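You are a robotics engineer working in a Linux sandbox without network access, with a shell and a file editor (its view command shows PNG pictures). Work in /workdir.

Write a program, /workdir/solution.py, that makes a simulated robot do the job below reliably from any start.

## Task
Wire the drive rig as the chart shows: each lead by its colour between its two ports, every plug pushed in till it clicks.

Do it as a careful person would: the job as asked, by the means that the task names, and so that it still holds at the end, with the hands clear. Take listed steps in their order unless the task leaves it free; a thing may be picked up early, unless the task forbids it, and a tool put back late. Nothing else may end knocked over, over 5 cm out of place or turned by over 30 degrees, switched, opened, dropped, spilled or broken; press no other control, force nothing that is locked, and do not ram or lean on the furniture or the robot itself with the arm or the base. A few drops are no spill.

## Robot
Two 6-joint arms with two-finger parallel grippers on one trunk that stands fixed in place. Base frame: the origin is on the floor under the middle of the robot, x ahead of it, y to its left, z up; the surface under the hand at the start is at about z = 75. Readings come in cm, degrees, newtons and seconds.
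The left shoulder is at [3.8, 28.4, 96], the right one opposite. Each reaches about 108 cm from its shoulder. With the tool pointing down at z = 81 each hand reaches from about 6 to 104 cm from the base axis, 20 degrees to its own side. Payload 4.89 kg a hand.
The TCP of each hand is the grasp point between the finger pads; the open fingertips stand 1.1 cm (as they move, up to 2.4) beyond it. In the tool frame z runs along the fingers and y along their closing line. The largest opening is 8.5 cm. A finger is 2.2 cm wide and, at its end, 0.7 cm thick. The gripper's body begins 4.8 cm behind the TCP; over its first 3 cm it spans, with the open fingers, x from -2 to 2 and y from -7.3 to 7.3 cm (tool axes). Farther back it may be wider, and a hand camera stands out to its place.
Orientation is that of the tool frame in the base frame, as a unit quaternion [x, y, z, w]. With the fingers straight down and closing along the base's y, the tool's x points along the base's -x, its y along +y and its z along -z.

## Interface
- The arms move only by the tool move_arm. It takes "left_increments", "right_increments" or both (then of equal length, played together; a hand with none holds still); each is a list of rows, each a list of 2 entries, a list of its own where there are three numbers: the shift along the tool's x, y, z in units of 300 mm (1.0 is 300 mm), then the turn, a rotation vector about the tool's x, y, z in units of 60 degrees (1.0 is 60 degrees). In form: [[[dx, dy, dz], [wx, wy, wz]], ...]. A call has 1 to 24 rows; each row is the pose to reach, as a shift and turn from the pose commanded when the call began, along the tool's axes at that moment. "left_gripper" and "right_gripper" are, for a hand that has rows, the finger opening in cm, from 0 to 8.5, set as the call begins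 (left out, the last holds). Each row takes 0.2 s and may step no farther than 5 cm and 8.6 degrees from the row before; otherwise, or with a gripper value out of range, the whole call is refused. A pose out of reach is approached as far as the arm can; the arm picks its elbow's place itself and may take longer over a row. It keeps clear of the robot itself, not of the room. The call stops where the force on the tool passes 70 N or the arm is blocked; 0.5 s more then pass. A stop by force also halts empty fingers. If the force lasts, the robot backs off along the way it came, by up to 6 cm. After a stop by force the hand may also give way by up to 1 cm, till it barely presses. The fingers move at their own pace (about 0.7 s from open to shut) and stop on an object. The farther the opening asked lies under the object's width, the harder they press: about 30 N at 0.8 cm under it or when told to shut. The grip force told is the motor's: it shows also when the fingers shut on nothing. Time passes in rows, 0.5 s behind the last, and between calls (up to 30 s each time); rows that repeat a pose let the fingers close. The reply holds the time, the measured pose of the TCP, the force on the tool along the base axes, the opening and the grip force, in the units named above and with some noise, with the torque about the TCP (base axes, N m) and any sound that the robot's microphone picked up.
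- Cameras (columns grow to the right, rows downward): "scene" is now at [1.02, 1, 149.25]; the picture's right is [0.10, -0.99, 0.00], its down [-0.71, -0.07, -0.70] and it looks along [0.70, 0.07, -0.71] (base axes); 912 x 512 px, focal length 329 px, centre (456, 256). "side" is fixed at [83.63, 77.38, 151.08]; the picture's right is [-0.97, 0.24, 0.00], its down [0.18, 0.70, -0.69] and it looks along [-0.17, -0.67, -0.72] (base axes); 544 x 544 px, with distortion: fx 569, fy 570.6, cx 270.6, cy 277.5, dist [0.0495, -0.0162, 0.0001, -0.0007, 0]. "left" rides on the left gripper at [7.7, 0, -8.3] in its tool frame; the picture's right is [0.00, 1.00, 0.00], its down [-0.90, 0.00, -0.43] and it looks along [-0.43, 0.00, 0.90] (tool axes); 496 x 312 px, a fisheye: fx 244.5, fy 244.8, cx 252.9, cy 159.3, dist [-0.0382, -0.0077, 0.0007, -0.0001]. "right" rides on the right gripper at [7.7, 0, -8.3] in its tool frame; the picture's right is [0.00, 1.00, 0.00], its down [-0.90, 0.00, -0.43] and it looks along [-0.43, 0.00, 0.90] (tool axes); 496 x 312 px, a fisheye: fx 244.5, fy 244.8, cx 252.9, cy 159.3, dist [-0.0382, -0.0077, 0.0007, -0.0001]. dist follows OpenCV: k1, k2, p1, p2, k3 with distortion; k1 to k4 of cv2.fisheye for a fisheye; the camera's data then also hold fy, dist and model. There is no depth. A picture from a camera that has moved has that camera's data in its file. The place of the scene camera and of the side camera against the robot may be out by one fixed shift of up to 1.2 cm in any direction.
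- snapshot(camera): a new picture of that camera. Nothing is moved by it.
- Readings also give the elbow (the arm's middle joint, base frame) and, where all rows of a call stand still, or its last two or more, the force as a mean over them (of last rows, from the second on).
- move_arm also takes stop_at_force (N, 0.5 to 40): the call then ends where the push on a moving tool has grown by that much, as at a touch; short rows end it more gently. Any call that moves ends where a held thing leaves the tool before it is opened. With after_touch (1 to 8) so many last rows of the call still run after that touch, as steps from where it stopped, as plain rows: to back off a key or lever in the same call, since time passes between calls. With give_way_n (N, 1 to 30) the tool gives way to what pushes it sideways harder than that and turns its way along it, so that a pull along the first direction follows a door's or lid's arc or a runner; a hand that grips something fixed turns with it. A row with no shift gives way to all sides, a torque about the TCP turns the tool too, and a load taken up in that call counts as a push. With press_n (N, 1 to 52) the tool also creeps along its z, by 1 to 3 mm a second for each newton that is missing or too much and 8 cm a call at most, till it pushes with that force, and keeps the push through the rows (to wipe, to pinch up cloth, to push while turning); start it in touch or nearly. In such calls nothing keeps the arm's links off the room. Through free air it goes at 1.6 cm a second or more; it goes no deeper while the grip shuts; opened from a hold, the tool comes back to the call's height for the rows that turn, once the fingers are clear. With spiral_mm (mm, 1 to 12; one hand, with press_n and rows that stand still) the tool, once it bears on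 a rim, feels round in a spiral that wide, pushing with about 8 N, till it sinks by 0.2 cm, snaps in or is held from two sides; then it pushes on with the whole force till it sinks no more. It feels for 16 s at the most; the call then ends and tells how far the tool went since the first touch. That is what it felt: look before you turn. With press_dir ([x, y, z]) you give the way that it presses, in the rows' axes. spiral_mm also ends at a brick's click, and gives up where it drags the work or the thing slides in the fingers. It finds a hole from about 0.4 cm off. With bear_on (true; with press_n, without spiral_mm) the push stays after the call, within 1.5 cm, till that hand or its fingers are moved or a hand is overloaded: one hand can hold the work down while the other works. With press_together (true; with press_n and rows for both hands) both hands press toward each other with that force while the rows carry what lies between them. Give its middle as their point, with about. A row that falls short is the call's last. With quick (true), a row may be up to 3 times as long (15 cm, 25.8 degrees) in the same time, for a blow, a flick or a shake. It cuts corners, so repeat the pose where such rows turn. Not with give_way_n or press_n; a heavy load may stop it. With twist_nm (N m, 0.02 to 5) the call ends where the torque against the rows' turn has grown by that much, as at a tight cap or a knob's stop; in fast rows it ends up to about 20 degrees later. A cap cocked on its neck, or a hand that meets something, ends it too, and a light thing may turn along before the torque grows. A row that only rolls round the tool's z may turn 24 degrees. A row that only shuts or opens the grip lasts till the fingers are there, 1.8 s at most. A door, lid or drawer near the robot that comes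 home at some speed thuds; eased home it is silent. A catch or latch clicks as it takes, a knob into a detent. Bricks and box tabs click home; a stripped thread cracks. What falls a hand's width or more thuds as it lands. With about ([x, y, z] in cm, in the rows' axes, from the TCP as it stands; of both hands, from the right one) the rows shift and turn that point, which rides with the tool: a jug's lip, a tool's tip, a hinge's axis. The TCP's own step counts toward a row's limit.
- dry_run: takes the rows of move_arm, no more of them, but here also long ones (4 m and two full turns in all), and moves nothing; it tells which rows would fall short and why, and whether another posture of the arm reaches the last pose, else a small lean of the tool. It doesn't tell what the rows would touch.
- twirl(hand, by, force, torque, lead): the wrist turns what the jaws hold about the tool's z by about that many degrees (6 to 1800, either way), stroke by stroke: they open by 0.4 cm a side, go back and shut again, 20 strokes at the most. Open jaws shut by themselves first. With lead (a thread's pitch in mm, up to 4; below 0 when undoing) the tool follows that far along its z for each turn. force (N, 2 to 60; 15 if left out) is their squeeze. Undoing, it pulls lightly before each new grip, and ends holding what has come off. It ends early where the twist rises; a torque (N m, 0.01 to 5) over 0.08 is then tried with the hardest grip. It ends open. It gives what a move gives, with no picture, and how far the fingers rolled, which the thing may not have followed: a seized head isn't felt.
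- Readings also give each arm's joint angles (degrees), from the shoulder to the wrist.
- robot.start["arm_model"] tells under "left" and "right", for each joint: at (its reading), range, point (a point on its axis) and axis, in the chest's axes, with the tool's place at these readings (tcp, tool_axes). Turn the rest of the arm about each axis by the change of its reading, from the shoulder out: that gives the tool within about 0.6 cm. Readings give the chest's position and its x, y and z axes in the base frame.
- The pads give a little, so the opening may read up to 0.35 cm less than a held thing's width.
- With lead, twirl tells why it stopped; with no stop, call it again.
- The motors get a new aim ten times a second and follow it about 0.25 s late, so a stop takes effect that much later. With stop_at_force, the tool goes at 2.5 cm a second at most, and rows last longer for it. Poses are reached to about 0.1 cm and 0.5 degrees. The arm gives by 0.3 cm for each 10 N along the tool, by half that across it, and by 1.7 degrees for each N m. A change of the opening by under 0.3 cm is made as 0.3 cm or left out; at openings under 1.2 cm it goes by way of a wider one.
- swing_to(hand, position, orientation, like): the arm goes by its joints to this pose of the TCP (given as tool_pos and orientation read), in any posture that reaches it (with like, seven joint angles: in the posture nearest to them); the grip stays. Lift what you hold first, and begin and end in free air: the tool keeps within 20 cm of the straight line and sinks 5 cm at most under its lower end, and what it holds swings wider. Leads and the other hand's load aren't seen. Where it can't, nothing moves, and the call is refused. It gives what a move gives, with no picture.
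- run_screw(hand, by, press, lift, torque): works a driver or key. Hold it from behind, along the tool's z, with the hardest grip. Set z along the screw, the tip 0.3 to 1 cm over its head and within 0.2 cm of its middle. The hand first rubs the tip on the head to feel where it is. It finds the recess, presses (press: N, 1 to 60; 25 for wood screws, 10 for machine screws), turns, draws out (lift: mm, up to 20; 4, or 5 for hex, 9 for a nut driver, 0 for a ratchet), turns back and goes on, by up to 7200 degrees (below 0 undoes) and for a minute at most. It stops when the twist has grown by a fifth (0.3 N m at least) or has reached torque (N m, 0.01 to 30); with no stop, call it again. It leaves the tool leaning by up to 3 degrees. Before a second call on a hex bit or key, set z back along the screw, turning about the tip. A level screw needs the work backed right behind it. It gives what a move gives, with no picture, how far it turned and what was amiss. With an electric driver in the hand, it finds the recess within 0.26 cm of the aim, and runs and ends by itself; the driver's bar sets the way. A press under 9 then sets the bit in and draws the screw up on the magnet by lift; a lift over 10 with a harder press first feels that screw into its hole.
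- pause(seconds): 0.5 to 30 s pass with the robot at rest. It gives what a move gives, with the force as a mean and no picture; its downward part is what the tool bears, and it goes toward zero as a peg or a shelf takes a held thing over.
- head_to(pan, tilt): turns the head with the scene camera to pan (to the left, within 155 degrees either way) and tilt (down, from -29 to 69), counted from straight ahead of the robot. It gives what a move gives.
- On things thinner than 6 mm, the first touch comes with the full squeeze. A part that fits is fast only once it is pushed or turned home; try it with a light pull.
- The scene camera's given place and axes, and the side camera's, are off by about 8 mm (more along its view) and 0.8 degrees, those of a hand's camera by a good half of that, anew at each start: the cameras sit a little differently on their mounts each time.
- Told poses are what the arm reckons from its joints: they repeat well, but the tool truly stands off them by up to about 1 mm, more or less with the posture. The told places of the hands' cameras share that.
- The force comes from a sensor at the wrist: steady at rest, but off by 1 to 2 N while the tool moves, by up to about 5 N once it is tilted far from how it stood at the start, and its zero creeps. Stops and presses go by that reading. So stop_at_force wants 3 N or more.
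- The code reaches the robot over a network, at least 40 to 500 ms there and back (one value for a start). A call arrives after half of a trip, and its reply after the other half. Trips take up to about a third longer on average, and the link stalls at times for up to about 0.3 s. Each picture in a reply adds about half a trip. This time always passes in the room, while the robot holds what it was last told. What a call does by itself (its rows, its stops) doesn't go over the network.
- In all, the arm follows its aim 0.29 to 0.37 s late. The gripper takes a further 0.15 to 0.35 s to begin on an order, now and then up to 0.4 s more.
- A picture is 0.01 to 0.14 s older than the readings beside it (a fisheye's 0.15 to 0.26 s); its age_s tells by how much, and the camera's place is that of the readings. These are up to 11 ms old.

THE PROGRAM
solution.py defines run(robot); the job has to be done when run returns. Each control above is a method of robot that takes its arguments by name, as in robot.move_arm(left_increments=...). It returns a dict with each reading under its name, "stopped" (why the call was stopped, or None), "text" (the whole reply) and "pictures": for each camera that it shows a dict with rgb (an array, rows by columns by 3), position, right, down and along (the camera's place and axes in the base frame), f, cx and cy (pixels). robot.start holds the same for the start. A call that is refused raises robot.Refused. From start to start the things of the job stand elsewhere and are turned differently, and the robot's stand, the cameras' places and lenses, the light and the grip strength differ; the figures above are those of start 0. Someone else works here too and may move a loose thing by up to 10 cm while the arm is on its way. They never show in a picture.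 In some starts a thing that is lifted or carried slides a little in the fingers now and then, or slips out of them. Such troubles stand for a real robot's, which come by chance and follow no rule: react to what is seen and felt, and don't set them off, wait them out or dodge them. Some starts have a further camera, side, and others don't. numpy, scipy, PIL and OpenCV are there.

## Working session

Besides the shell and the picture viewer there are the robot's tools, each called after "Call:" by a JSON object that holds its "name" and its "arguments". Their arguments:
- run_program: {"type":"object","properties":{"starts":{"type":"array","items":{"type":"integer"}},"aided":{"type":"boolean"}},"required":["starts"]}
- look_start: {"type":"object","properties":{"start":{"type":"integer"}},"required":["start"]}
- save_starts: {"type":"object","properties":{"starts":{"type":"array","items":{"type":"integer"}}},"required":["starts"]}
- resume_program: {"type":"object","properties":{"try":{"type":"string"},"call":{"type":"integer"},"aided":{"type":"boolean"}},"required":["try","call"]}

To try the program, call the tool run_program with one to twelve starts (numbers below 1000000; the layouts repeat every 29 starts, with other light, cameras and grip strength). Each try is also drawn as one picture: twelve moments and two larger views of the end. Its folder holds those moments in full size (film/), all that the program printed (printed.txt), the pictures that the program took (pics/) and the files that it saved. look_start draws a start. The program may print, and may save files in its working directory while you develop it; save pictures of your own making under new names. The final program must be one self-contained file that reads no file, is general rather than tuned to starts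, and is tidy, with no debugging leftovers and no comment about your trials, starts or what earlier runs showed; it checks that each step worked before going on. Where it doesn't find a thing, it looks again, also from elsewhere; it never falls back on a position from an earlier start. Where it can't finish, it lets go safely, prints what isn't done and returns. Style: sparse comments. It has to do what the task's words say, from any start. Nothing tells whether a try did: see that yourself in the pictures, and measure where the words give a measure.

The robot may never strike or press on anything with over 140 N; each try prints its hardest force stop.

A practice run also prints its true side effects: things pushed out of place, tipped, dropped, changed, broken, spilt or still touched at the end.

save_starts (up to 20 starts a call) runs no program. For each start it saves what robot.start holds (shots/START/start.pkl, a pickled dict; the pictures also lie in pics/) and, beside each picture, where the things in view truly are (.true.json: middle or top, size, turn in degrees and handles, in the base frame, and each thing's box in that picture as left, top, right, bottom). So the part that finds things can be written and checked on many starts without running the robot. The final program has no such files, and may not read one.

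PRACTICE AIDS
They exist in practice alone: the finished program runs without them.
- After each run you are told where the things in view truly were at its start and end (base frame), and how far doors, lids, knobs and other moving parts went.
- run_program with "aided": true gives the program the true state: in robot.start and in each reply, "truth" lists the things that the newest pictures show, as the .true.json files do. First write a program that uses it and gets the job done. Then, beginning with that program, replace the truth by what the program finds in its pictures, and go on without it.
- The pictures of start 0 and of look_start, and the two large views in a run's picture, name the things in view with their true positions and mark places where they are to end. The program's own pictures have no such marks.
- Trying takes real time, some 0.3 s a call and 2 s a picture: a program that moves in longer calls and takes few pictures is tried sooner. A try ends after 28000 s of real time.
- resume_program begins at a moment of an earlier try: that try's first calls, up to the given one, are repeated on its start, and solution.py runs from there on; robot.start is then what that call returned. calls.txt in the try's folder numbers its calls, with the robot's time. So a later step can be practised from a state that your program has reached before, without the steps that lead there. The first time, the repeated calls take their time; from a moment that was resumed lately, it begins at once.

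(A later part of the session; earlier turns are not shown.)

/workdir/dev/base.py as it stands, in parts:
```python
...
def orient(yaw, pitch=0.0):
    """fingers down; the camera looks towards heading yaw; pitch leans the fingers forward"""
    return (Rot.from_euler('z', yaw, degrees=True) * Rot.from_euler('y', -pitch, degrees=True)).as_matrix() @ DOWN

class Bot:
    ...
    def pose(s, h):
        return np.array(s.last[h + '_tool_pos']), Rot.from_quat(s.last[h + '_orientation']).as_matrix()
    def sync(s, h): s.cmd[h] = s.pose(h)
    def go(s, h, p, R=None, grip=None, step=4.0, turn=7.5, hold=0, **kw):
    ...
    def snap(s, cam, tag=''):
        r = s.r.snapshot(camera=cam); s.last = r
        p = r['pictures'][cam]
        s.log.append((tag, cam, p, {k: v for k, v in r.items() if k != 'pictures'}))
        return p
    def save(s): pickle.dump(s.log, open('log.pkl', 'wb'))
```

View /workdir/v/a.png

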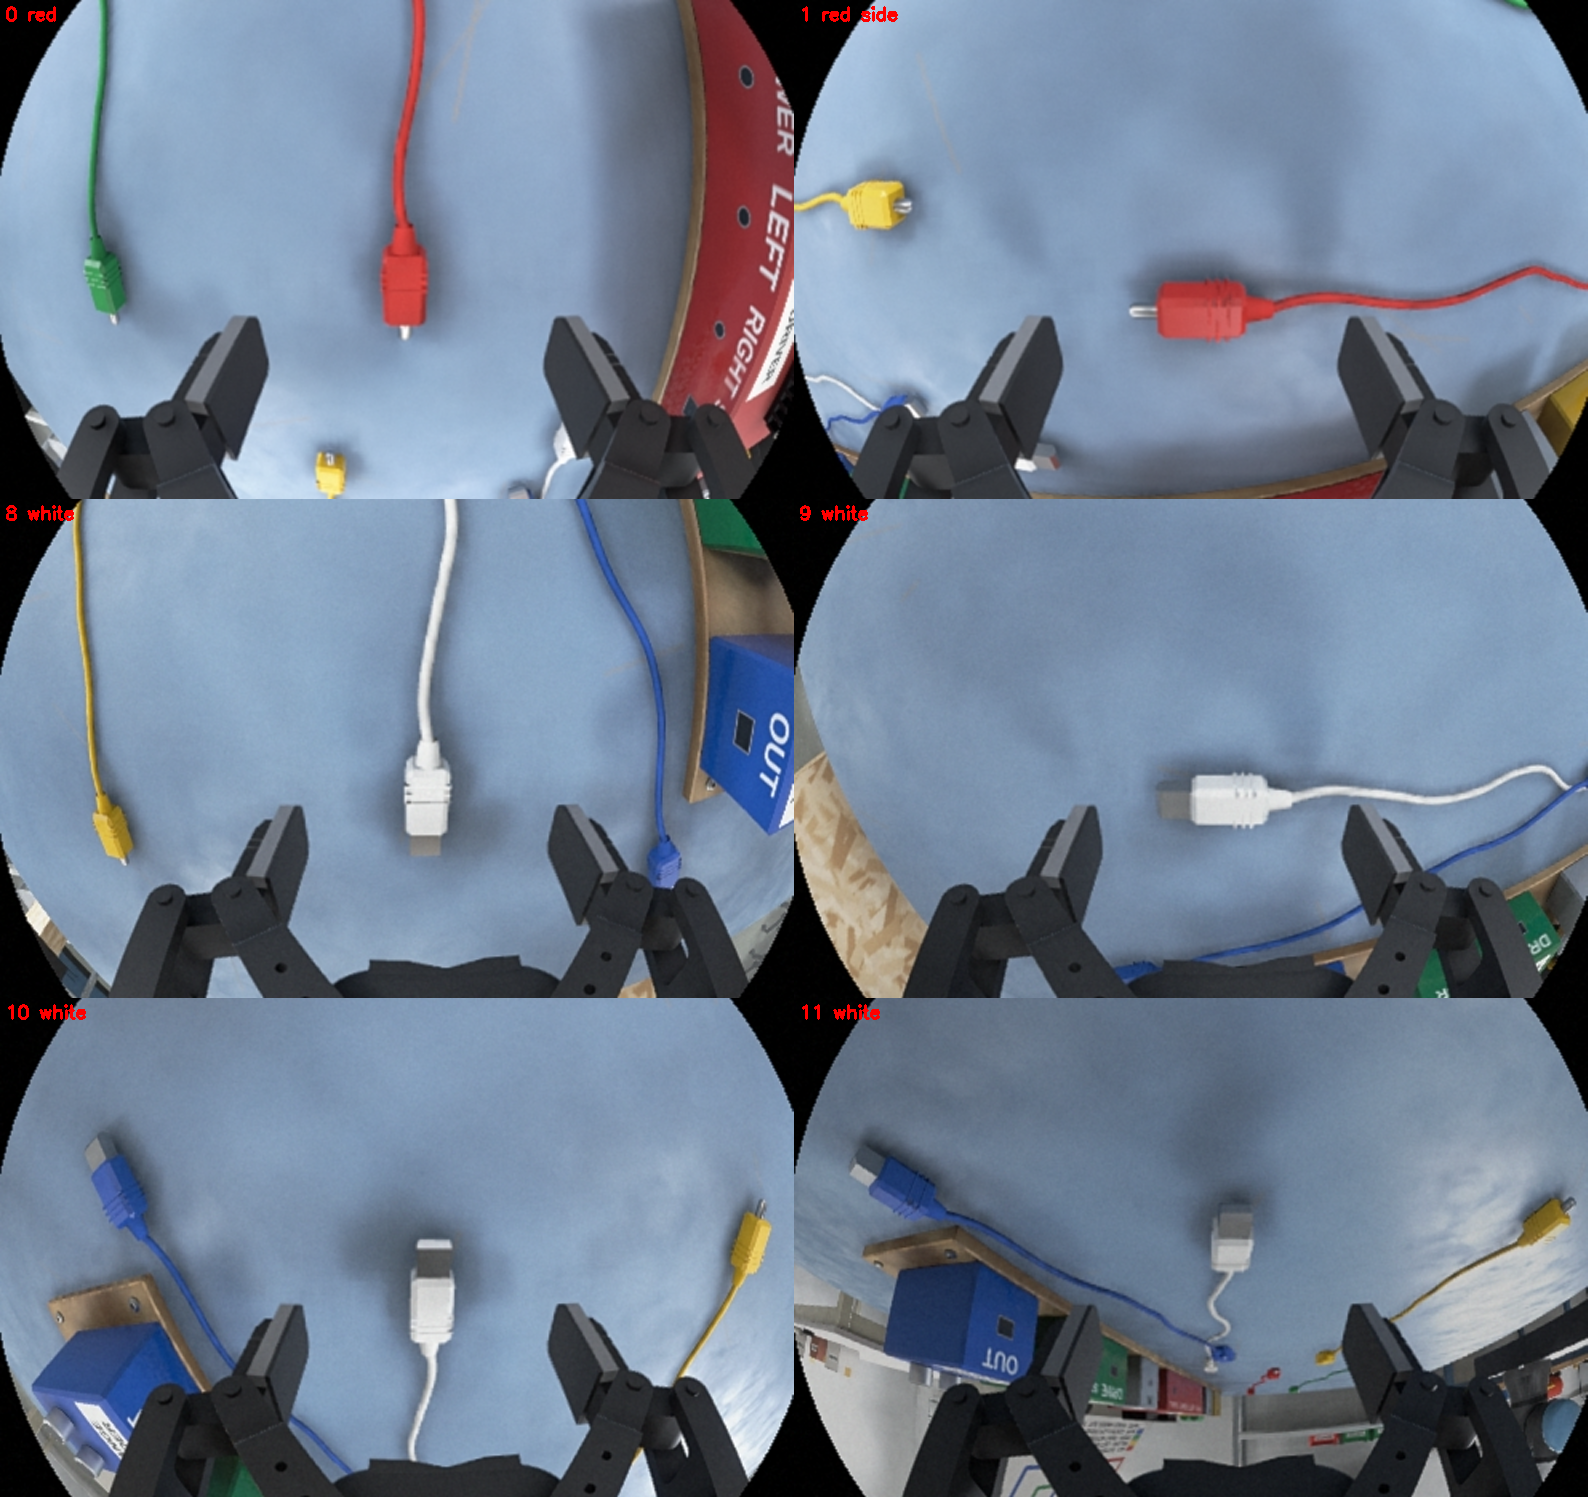

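View /workdir/v/b.png

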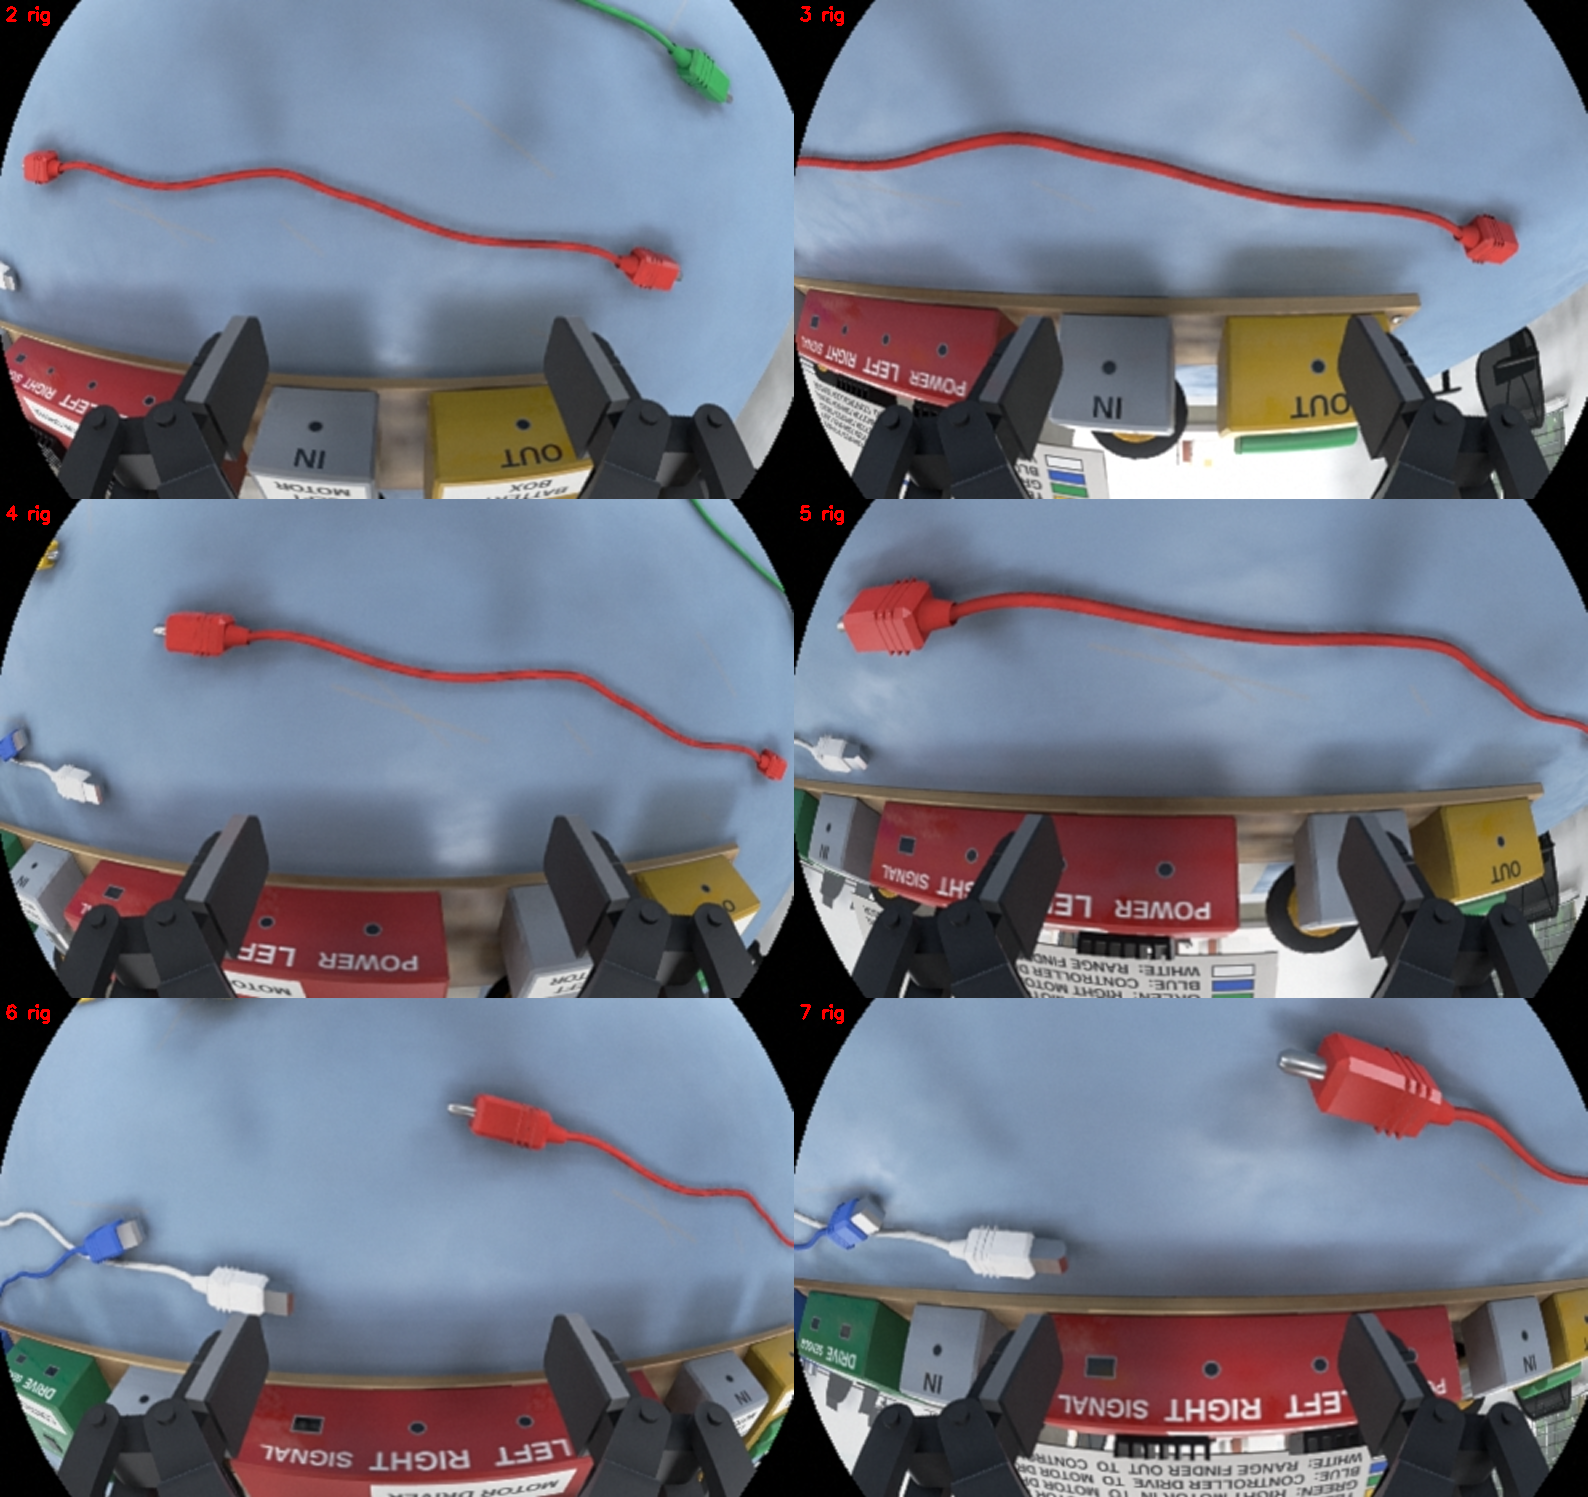

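View /workdir/v/c.png

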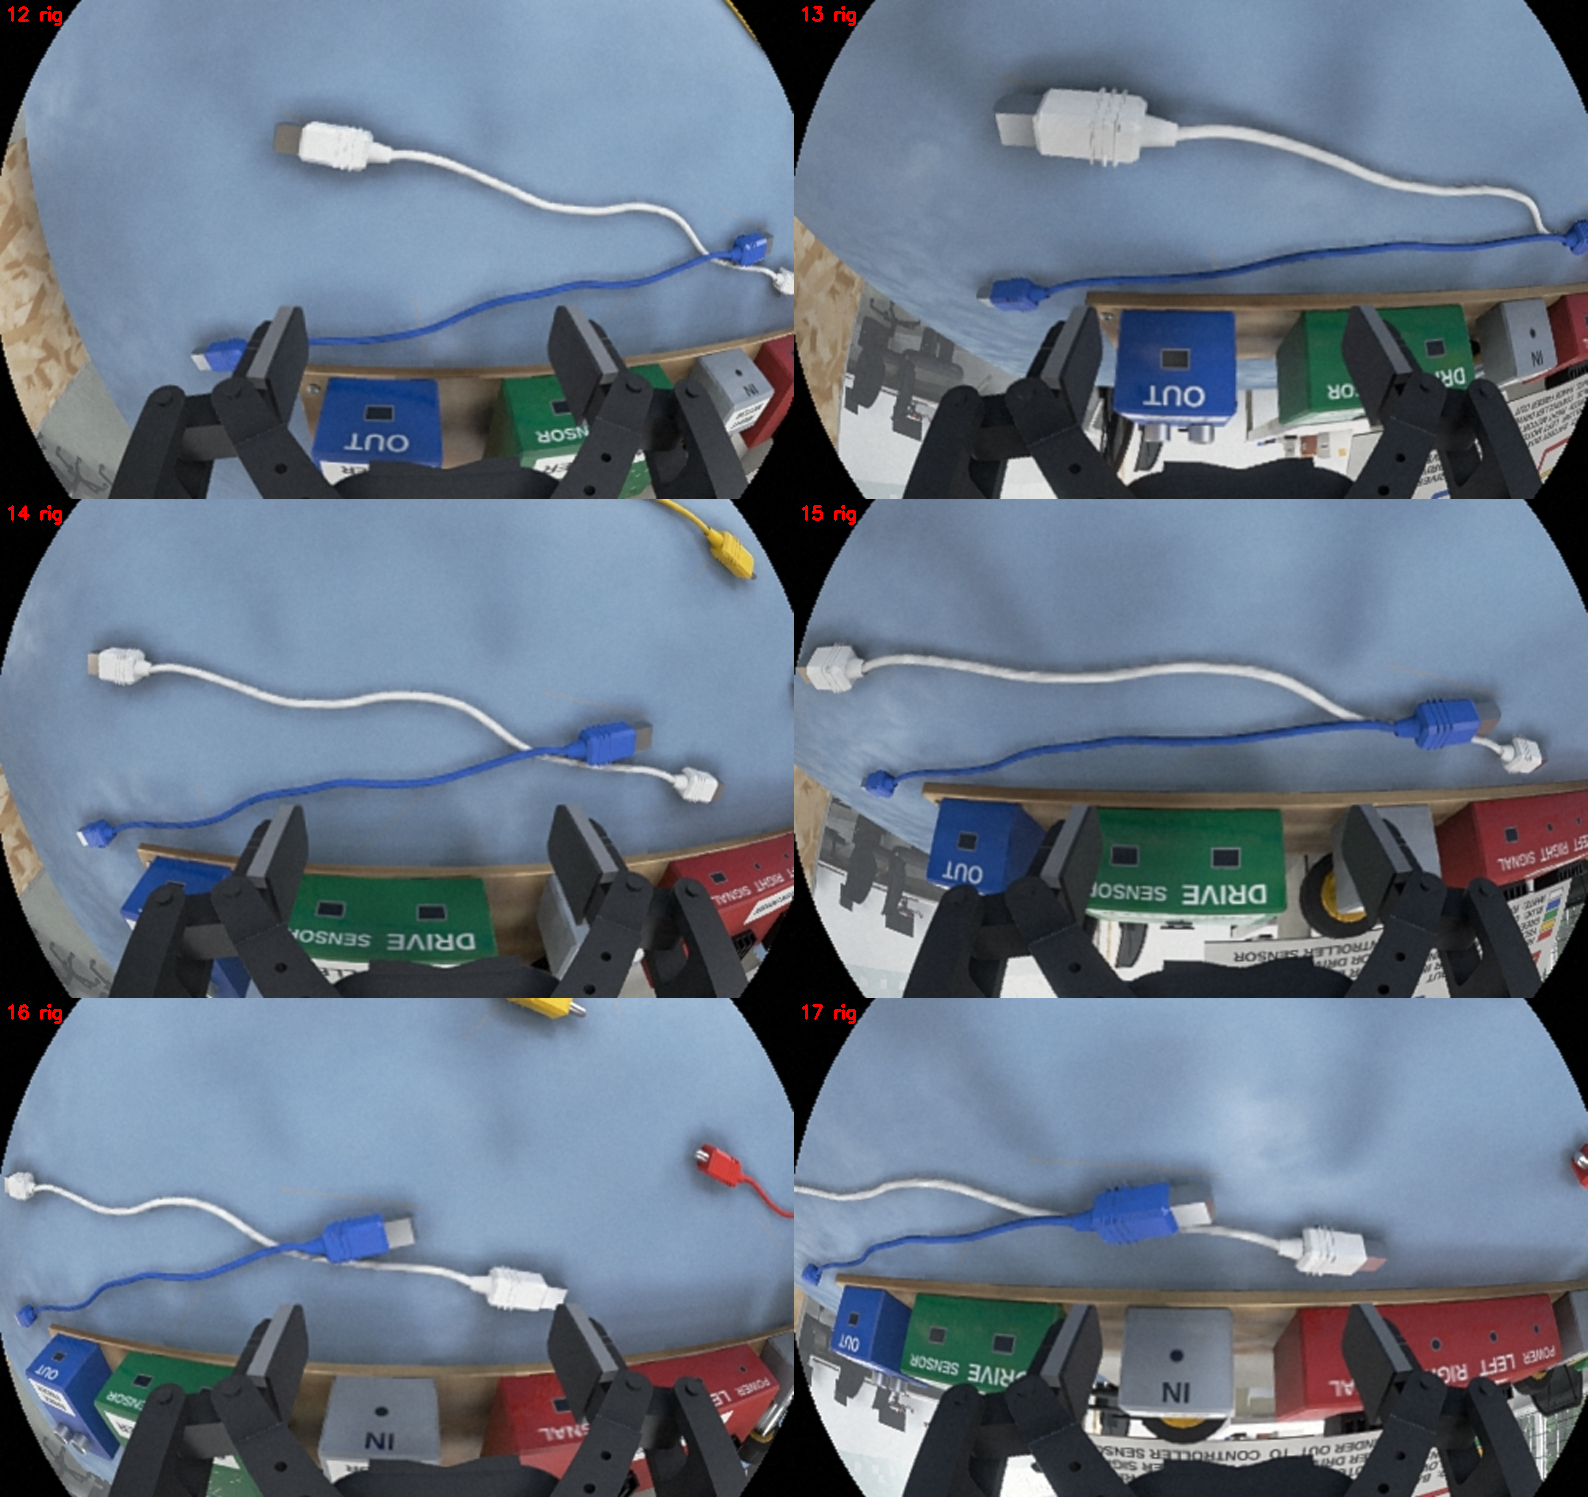

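```bash
cd /workdir; cat > dev/geo.py <<'EOF'
import numpy as np, cv2, pickle
from scipy.spatial.transform import Rotation as Rot
def axes(p): return np.array([p['right'],p['down'],p['along']],float).T
def project(p, X, e=None):
    R=axes(p); C=np.array(p['position'],float)
    if e is not None:
        C=C+R@e[:3]; R=R@Rot.from_rotvec(e[3:6],degrees=True).as_matrix()
    q=(np.asarray(X,float)-C)@R
    if p.get('model')=='fisheye':
        r=np.hypot(q[...,0],q[...,1]); t=np.arctan2(r,q[...,2]); k=p['dist']; t2=t*t
        s=t*(1+t2*(k[0]+t2*(k[1]+t2*(k[2]+t2*k[3]))))/np.maximum(r,1e-9)
    else: s=1/q[...,2]
    return np.stack([p['cx']+p['f']*q[...,0]*s,p['cy']+p.get('fy',p['f'])*q[...,1]*s],-1)
def ray(p,uv,e=None):
    R=axes(p); C=np.array(p['position'],float)
    if e is not None:
        C=C+R@e[:3]; R=R@Rot.from_rotvec(e[3:6],degrees=True).as_matrix()
    uv=np.asarray(uv,float); x=(uv[...,0]-p['cx'])/p['f']; y=(uv[...,1]-p['cy'])/p.get('fy',p['f'])
    if p.get('model')=='fisheye':
        d=np.maximum(np.hypot(x,y),1e-9); t=d.copy(); k=p['dist']
        for _ in range(10):
            t2=t*t; t=d/(1+t2*(k[0]+t2*(k[1]+t2*(k[2]+t2*k[3]))))
        q=np.stack([x/d*np.sin(t),y/d*np.sin(t),np.cos(t)],-1)
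    else: q=np.stack([x,y,np.ones_like(x)],-1)
    q=q/np.linalg.norm(q,axis=-1,keepdims=True)
    return C,q@R.T
def warp(p,X,e=None,interp=cv2.INTER_CUBIC):
    uv=project(p,X,e).astype(np.float32)
    return cv2.remap(p['rgb'],uv[...,0],uv[...,1],interp)
EOF
cat > dev/t1.py <<'EOF'
import sys; sys.path.insert(0,'dev')
from geo import *
from scipy.optimize import least_squares
L=pickle.load(open('runs/003_start0/log.pkl','rb'))
# rough clicks in the montages (x,y in 1.6x tile)
clk={0:{2:(746,76),3:(744,216),4:(719,329)},
2:{0:(523,424),1:(315,426),3:(92,385),4:(51,370),5:(20,357)},
3:{0:(1318-794,366),1:(1108-794,367),2:(942-794,350),3:(885-794,339),5:(815-794,322)},
4:{0:(705,888-499),2:(372,929-499),3:(266,922-499),5:(114,891-499),6:(34,865-499)},
5:{0:(1501-794,841-499),2:(1165-794,870-499),4:(971-794,856-499),5:(906-794,845-499)},
6:{1:(738,1378-998),3:(525,1421-998),4:(417,1427-998),5:(308,1423-998),6:(144,1399-998),7:(52,1371-998)},
7:{1:(1524-794,1335-998),3:(1320-794,1365-998),4:(1211-794,1369-998),5:(1100-794,1366-998),6:(939-794,1349-998),7:(845-794,1332-998)},
8:{9:(744,732-499)},11:{9:(1005-794,1326-998)},
12:{9:(379,412),6:(738,373)},13:{9:(1175-794,358),7:(1435-794,348),6:(1531-794,333)},
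14:{8:(330,909-499),7:(431,912-499),5:(717,877-499)},15:{9:(967-794,842-499),8:(1125-794,856-499),7:(1225-794,857-499),5:(1510-794,834-499)},
16:{9:(59,1356-998),8:(143,1380-998),6:(381,1411-998),3:(718,1366-998),4:(672,1380-998)},17:{9:(856-794,1320-998),8:(937-794,1335-998),7:(1003-794,1343-998),6:(1176-794,1355-998),4:(1436-794,1344-998),3:(1493-794,1336-998),2:(1536-794,1328-998)}}
obs=[(i,k,(np.array(v)+.5)/1.6-.5) for i,d in clk.items() for k,v in d.items()]
def res(x):
    P=x[:30].reshape(10,3); E={'left':x[30:36],'right':x[36:42]}
    r=[project(L[i][2],P[k],E[L[i][1]])-uv for i,k,uv in obs]
    return np.r_[np.ravel(r),x[30:]/.5*.3]
x0=np.r_[np.array([[87,y,78] for y in np.linspace(35,-30,10)]).ravel(),np.zeros(12)]
s=least_squares(res,x0,loss='soft_l1')
np.set_printoptions(precision=2,suppress=True,linewidth=150)
print(s.x[:30].reshape(10,3)); print(s.x[30:].reshape(2,6)); print(np.std(s.fun)); print(np.diff(s.x[1:30:3]))
pickle.dump(s.x,open('dev/ba0.pkl','wb'))
for i in (0,2,3,12):
    d=L[i][3]; h=L[i][1]; R=Rot.from_quat(d[h+'_orientation']).as_matrix()
    print(np.round(R.T@(L[i][2]['position']-np.array(d[h+'_tool_pos'])),3),(R.T@axes(L[i][2])).T.ravel().round(4).tolist())
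EOF
python3 dev/t1.py
```

```text
[[ 84.82  37.53  78.55]
 [ 84.76  28.02  78.6 ]
 [ 84.82  18.56  78.6 ]
 [ 84.79  13.59  78.62]
 [ 84.76   8.62  78.62]
 [ 84.9    3.58  78.56]
 [ 85.01  -5.94  78.58]
 [ 84.96 -15.43  78.6 ]
 [ 84.94 -20.43  78.66]
 [ 84.97 -29.94  78.68]]
[[-0.11  0.55  0.82  0.44  0.16 -0.13]
 [-0.45  0.06 -1.03 -1.33 -0.92 -0.45]]
2.1766645145275416
[-9.5  -9.46 -4.97 -4.97 -5.04 -9.51 -9.5  -5.   -9.51]Traceback (most recent call last):
  File "/workdir/dev/t1.py", line 28, in <module>
    d=L[i][3]; h=L[i][1]; R=Rot.from_quat(d[h+'_orientation']).as_matrix()
                                          ~^^^^^^^^^^^^^^^^^^
KeyError: 'left_orientation'
```

```bash
cd /workdir; cat > dev/t2.py <<'EOF'
import sys; sys.path.insert(0,'dev')
from geo import *
L=pickle.load(open('runs/003_start0/log.pkl','rb'))
print(L[0][3])
x=pickle.load(open('dev/ba0.pkl','rb')); E={'left':x[30:36],'right':x[36:42]}
out=[]
for i,yc in ((3,32),(5,20),(7,8),(17,-4),(15,-16),(13,-28)):
    s=0.02
    Y,Z=np.meshgrid(yc+16-np.arange(1600)*s,84-np.arange(500)*s)
    X=np.stack([np.full_like(Y,84.85),Y,Z],-1)
    im=warp(L[i][2],X,E[L[i][1]])[...,::-1].copy()
    for y in range(int(yc-15),int(yc+16)):
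        u=int((yc+16-y)/s); cv2.line(im,(u,0),(u,10),(0,0,255),1); cv2.putText(im,str(y),(u-8,25),0,0.45,(0,0,255),1)
    for z in range(75,84):
        v=int((84-z)/s); cv2.line(im,(0,v),(10,v),(0,0,255),1); cv2.putText(im,str(z),(12,v+5),0,0.45,(0,0,255),1)
    out.append(im)
cv2.imwrite('v/a.png',np.vstack(out[:3])); cv2.imwrite('v/b.png',np.vstack(out[3:]))
EOF
python3 dev/t2.py
```

```text
{'stopped': None, 'text': 'taken', 'taken': '', 'truth': [{'name': 'red lead', 'centre': [75.4, 27.8, 75.3], 'corners': [[78.0, 41.8, 75.7], [78.0, 41.8, 75.7], [72.8, 13.9, 75.7], [72.8, 13.9, 75.7]], 'top_z': 75.7}, {'name': 'red plug', 'centre': [78.5, 44.0, 75.7], 'size': [1.5, 1.4, 4.6], 'yaw': -11.0, 'tilt': 90, 'foot_top_z': [75.0, 76.4]}, {'name': 'red plug', 'centre': [72.4, 11.7, 75.7], 'size': [1.5, 1.4, 4.6], 'yaw': 169.0, 'tilt': 90, 'foot_top_z': [75.0, 76.4]}, {'name': 'yellow lead', 'centre': [61.3, -15.4, 75.3], 'corners': [[65.3, -1.8, 75.7], [65.3, -1.8, 75.7], [57.2, -29.0, 75.7], [57.2, -29.0, 75.7]], 'top_z': 75.7}, {'name': 'yellow plug', 'centre': [66.0, 0.3, 75.7], 'size': [1.5, 1.4, 4.6], 'yaw': -17.0, 'tilt': 90, 'foot_top_z': [75.0, 76.4]}, {'name': 'yellow plug', 'centre': [56.5, -31.2, 75.7], 'size': [1.5, 1.4, 4.6], 'yaw': 163.0, 'tilt': 90, 'foot_top_z': [75.0, 76.4]}, {'name': 'green lead', 'centre': [63.7, 29.8, 75.3], 'corners': [[68.0, 43.3, 75.7], [68.0, 43.3, 75.7], [59.3, 16.3, 75.7], [59.3, 16.3, 75.7]], 'top_z': 75.7}, {'name': 'green plug', 'centre': [68.7, 45.4, 75.7], 'size': [1.5, 1.4, 4.6], 'yaw': -18.0, 'tilt': 90, 'foot_top_z': [75.0, 76.4]}, {'name': 'green plug', 'centre': [58.6, 14.2, 75.7], 'size': [1.5, 1.4, 4.6], 'yaw': 162.0, 'tilt': 90, 'foot_top_z': [75.0, 76.4]}, {'name': 'blue lead', 'centre': [80.8, -23.1, 75.3], 'corners':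 [[83.9, -36.9, 75.7], [77.5, -9.3, 75.8], [77.5, -9.3, 75.8], [83.9, -36.9, 75.7]], 'top_z': 75.8}, {'name': 'blue plug', 'centre': [77.0, -6.9, 75.7], 'size': [1.5, 1.4, 5.0], 'yaw': 12.0, 'tilt': 88, 'foot_top_z': [75.0, 76.5]}, {'name': 'blue plug', 'centre': [84.5, -39.3, 75.7], 'size': [1.5, 1.4, 5.0], 'yaw': -167.0, 'tilt': 90, 'foot_top_z': [75.0, 76.4]}, {'name': 'white lead', 'centre': [76.3, -15.7, 75.3], 'corners': [[79.3, -1.8, 75.7], [79.3, -1.8, 75.7], [73.3, -29.5, 75.7], [73.3, -29.5, 75.7]], 'top_z': 75.7}, {'name': 'white plug', 'centre': [79.6, 0.6, 75.7], 'size': [1.5, 1.4, 5.0], 'yaw': -9.0, 'tilt': 90, 'foot_top_z': [75.0, 76.4]}, {'name': 'white plug', 'centre': [72.8, -31.9, 75.7], 'size': [1.5, 1.4, 5.0], 'yaw': 168.0, 'tilt': 90, 'foot_top_z': [75.0, 76.4]}, {'name': 'wiring chart', 'centre': [105.7, 4.9, 91.8], 'size': [42.0, 19.3, 33.5], 'yaw': -88.0, 'tilt': 0, 'foot_top_z': [75.0, 108.5]}]}
```

View /workdir/v/a.png

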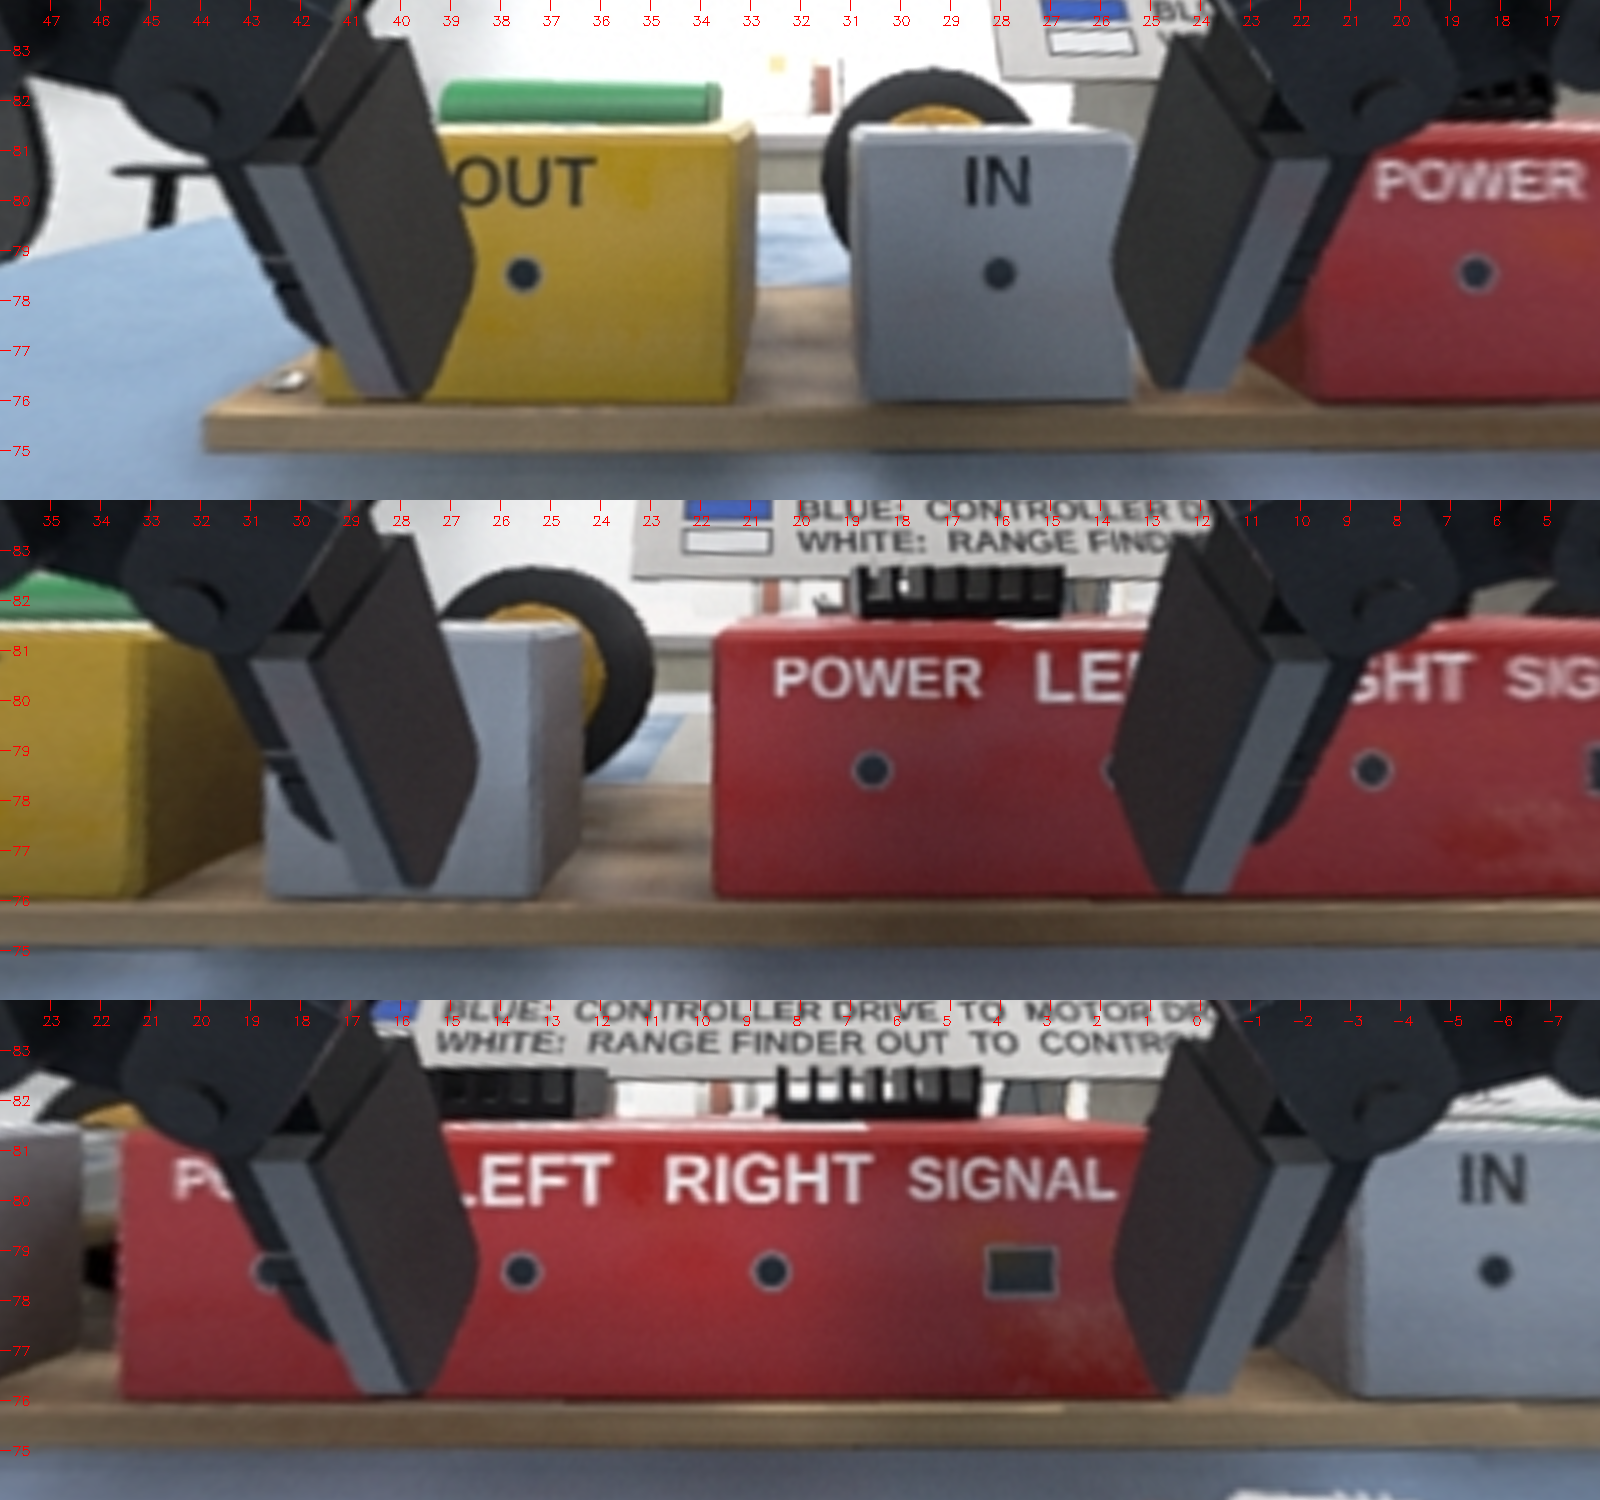

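View /workdir/v/b.png

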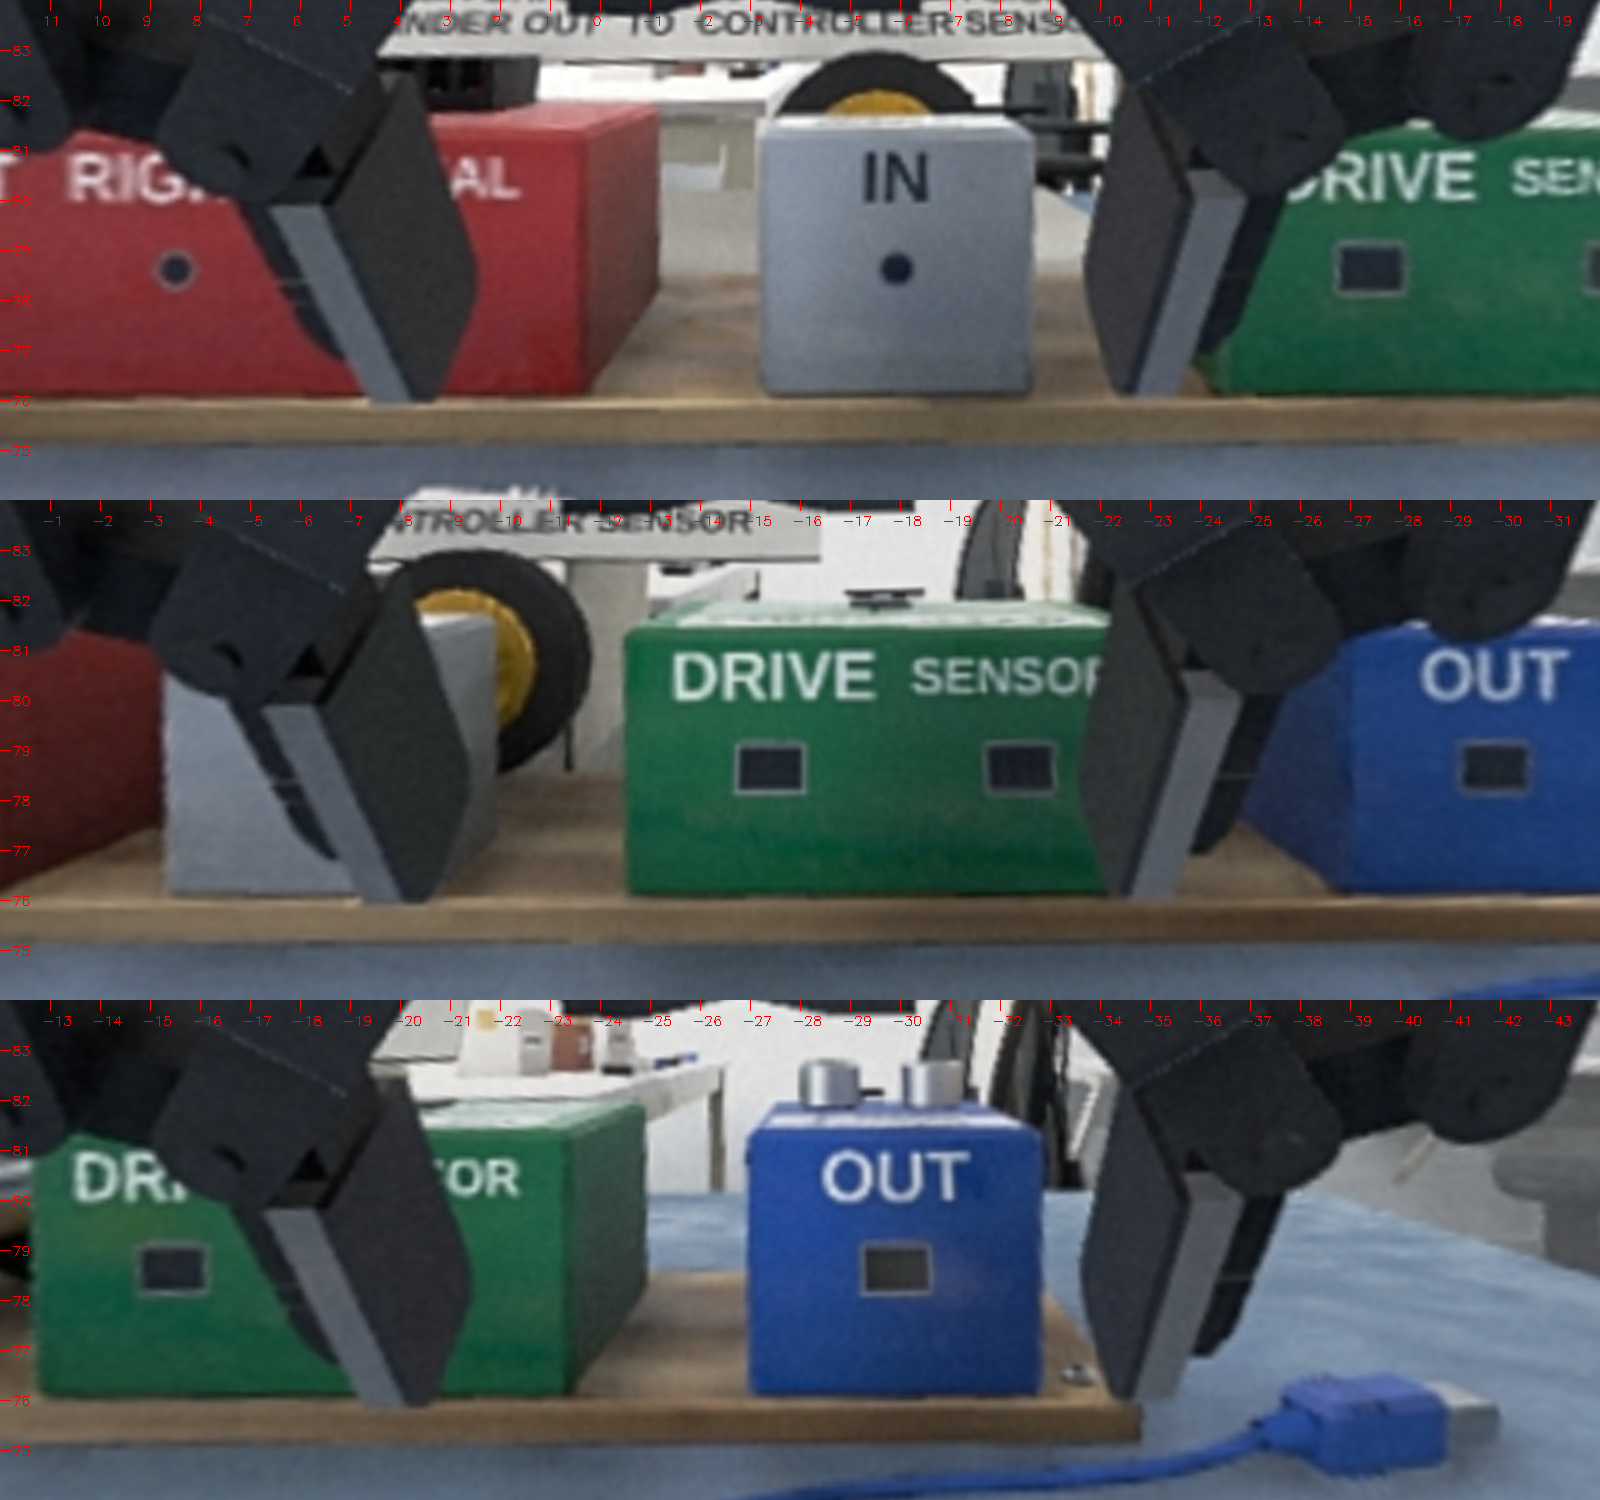

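```bash
cd /workdir; python3 - <<'EOF'
s=open('dev/base.py').read()
s=s.replace("r = s.r.snapshot(camera=cam); s.last = r","r = s.r.snapshot(camera=cam); s.truth = r.get('truth')").replace("{k: v for k, v in r.items() if k != 'pictures'}","{**{k: v for k, v in s.last.items() if k != 'pictures'}, 'truth': s.truth}")
open('dev/base.py','w').write(s)
EOF
cat dev/base.py > solution.py; cat >> solution.py <<'EOF'

PY = [37.53, 28.03, 18.55, 13.57, 8.58, 3.58, -5.93, -15.43, -20.43, -29.93]
def plugs(truth, c):
    lead = [t for t in truth if t['name'] == c + ' lead'][0]
    out = []
    for t in truth:
        if t['name'] == c + ' plug':
            p = np.array(t['centre']); q = min(lead['corners'], key=lambda q: np.linalg.norm(p - q))
            hd = np.degrees(np.arctan2(*(p - q)[1::-1])); y = t['yaw'] + 90
            if abs((y - hd + 180) % 360 - 180) < 8: hd = (y + 180) % 360 - 180
            out.append((p, hd, t))
    return out
def show(tag, r, h):
    extra = [l for l in r['text'].split('\n') if not l.startswith(('left', 'right', 'chest', 'head', 'time'))]
    print(tag, r['time'], r[h + '_tool_pos'], 'F', r[h + '_ft_force'], 'T', r[h + '_torque'], 'w', r[h + '_gripper_width'], r[h + '_finger_force'], r['stopped'], extra, [k for k in r if not k.startswith(('left', 'right', 'chest', 'head', 'time', 'truth', 'pict', 'text', 'stopped'))])
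def do(b, h, c, pick, port, L, mode):
    b.snap('scene')
    P = [q for q in plugs(b.truth, c) if q[0][2] < 77.5]
    p, hd, t = sorted(P, key=lambda q: q[0][1])[pick]
    print('==', c, t, hd)
    d = np.array([np.cos(np.radians(hd)), np.sin(np.radians(hd)), 0])
    g = p - 0.3 * d
    b.go(h, [g[0], g[1], 86], orient(hd), grip=3.5)
    show('down', b.go(h, [g[0], g[1], 77.55], step=2), h); b.snap(h, c + ' pre')
    show('grip', b.go(h, [g[0], g[1], 77.55], grip=0), h); b.snap(h, c + ' grip')
    show('lift', b.go(h, [g[0], g[1], 84]), h)
    x0 = 84.87 - 0.3 - L / 2
    show('over', b.go(h, [x0 - 3, PY[port], 84], orient(0)), h)
    show('front', b.go(h, [x0 - 0.5, PY[port], 80.45], step=2, hold=2), h); b.snap(h, c + ' front')
    b.snap('side', c + ' front')
    if mode == 0:
        for k in range(14):
            r = b.go(h, [x0 - 0.2 + 0.2 * k, PY[port], 80.45], hold=2); show('  push %.1f' % (-.2 + .2 * k), r, h)
            if r[h + '_ft_force'][0] < -40: break
    else:
        r = b.go(h, [x0 + 2.5, PY[port], 80.45], step=0.3, stop_at_force=5); show('  touch', r, h)
        b.snap(h, c + ' touch')
        r = b.r.move_arm(**{h + '_increments': [[[0, 0, 0], [0, 0, 0]]] * 4}, press_n=30, press_dir=[-1, 0, 0], spiral_mm=3); b.last = r; b.sync(h); show('  spiral', r, h)
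    b.snap(h, c + ' in'); print([t for t in b.truth if t['name'] == c + ' plug'])
    p, R = b.pose(h)
    show('relax', b.go(h, p, hold=2), h)
    show('open', b.go(h, p, grip=3.0), h); b.snap(h, c + ' open')
    b.go(h, p + [-1, 0, 10])
def run(robot):
    b = Bot(robot)
    b.go('right', [55, -40, 100], orient(0))
    do(b, 'left', 'red', 0, 2, 4.6, 0)
    b.go('left', [55, 45, 100], orient(0))
    do(b, 'left', 'red', 0, 0, 4.6, 1)
    b.go('left', [55, 45, 100], orient(0))
    do(b, 'right', 'blue', 1, 5, 5.0, 0)
    b.go('right', [55, -40, 100], orient(0))
    do(b, 'right', 'blue', 0, 7, 5.0, 1)
    b.go('right', [55, -40, 100], orient(0))
    b.snap('scene'); b.snap('side')
    b.save()
EOF
```

```text
(no output)
```

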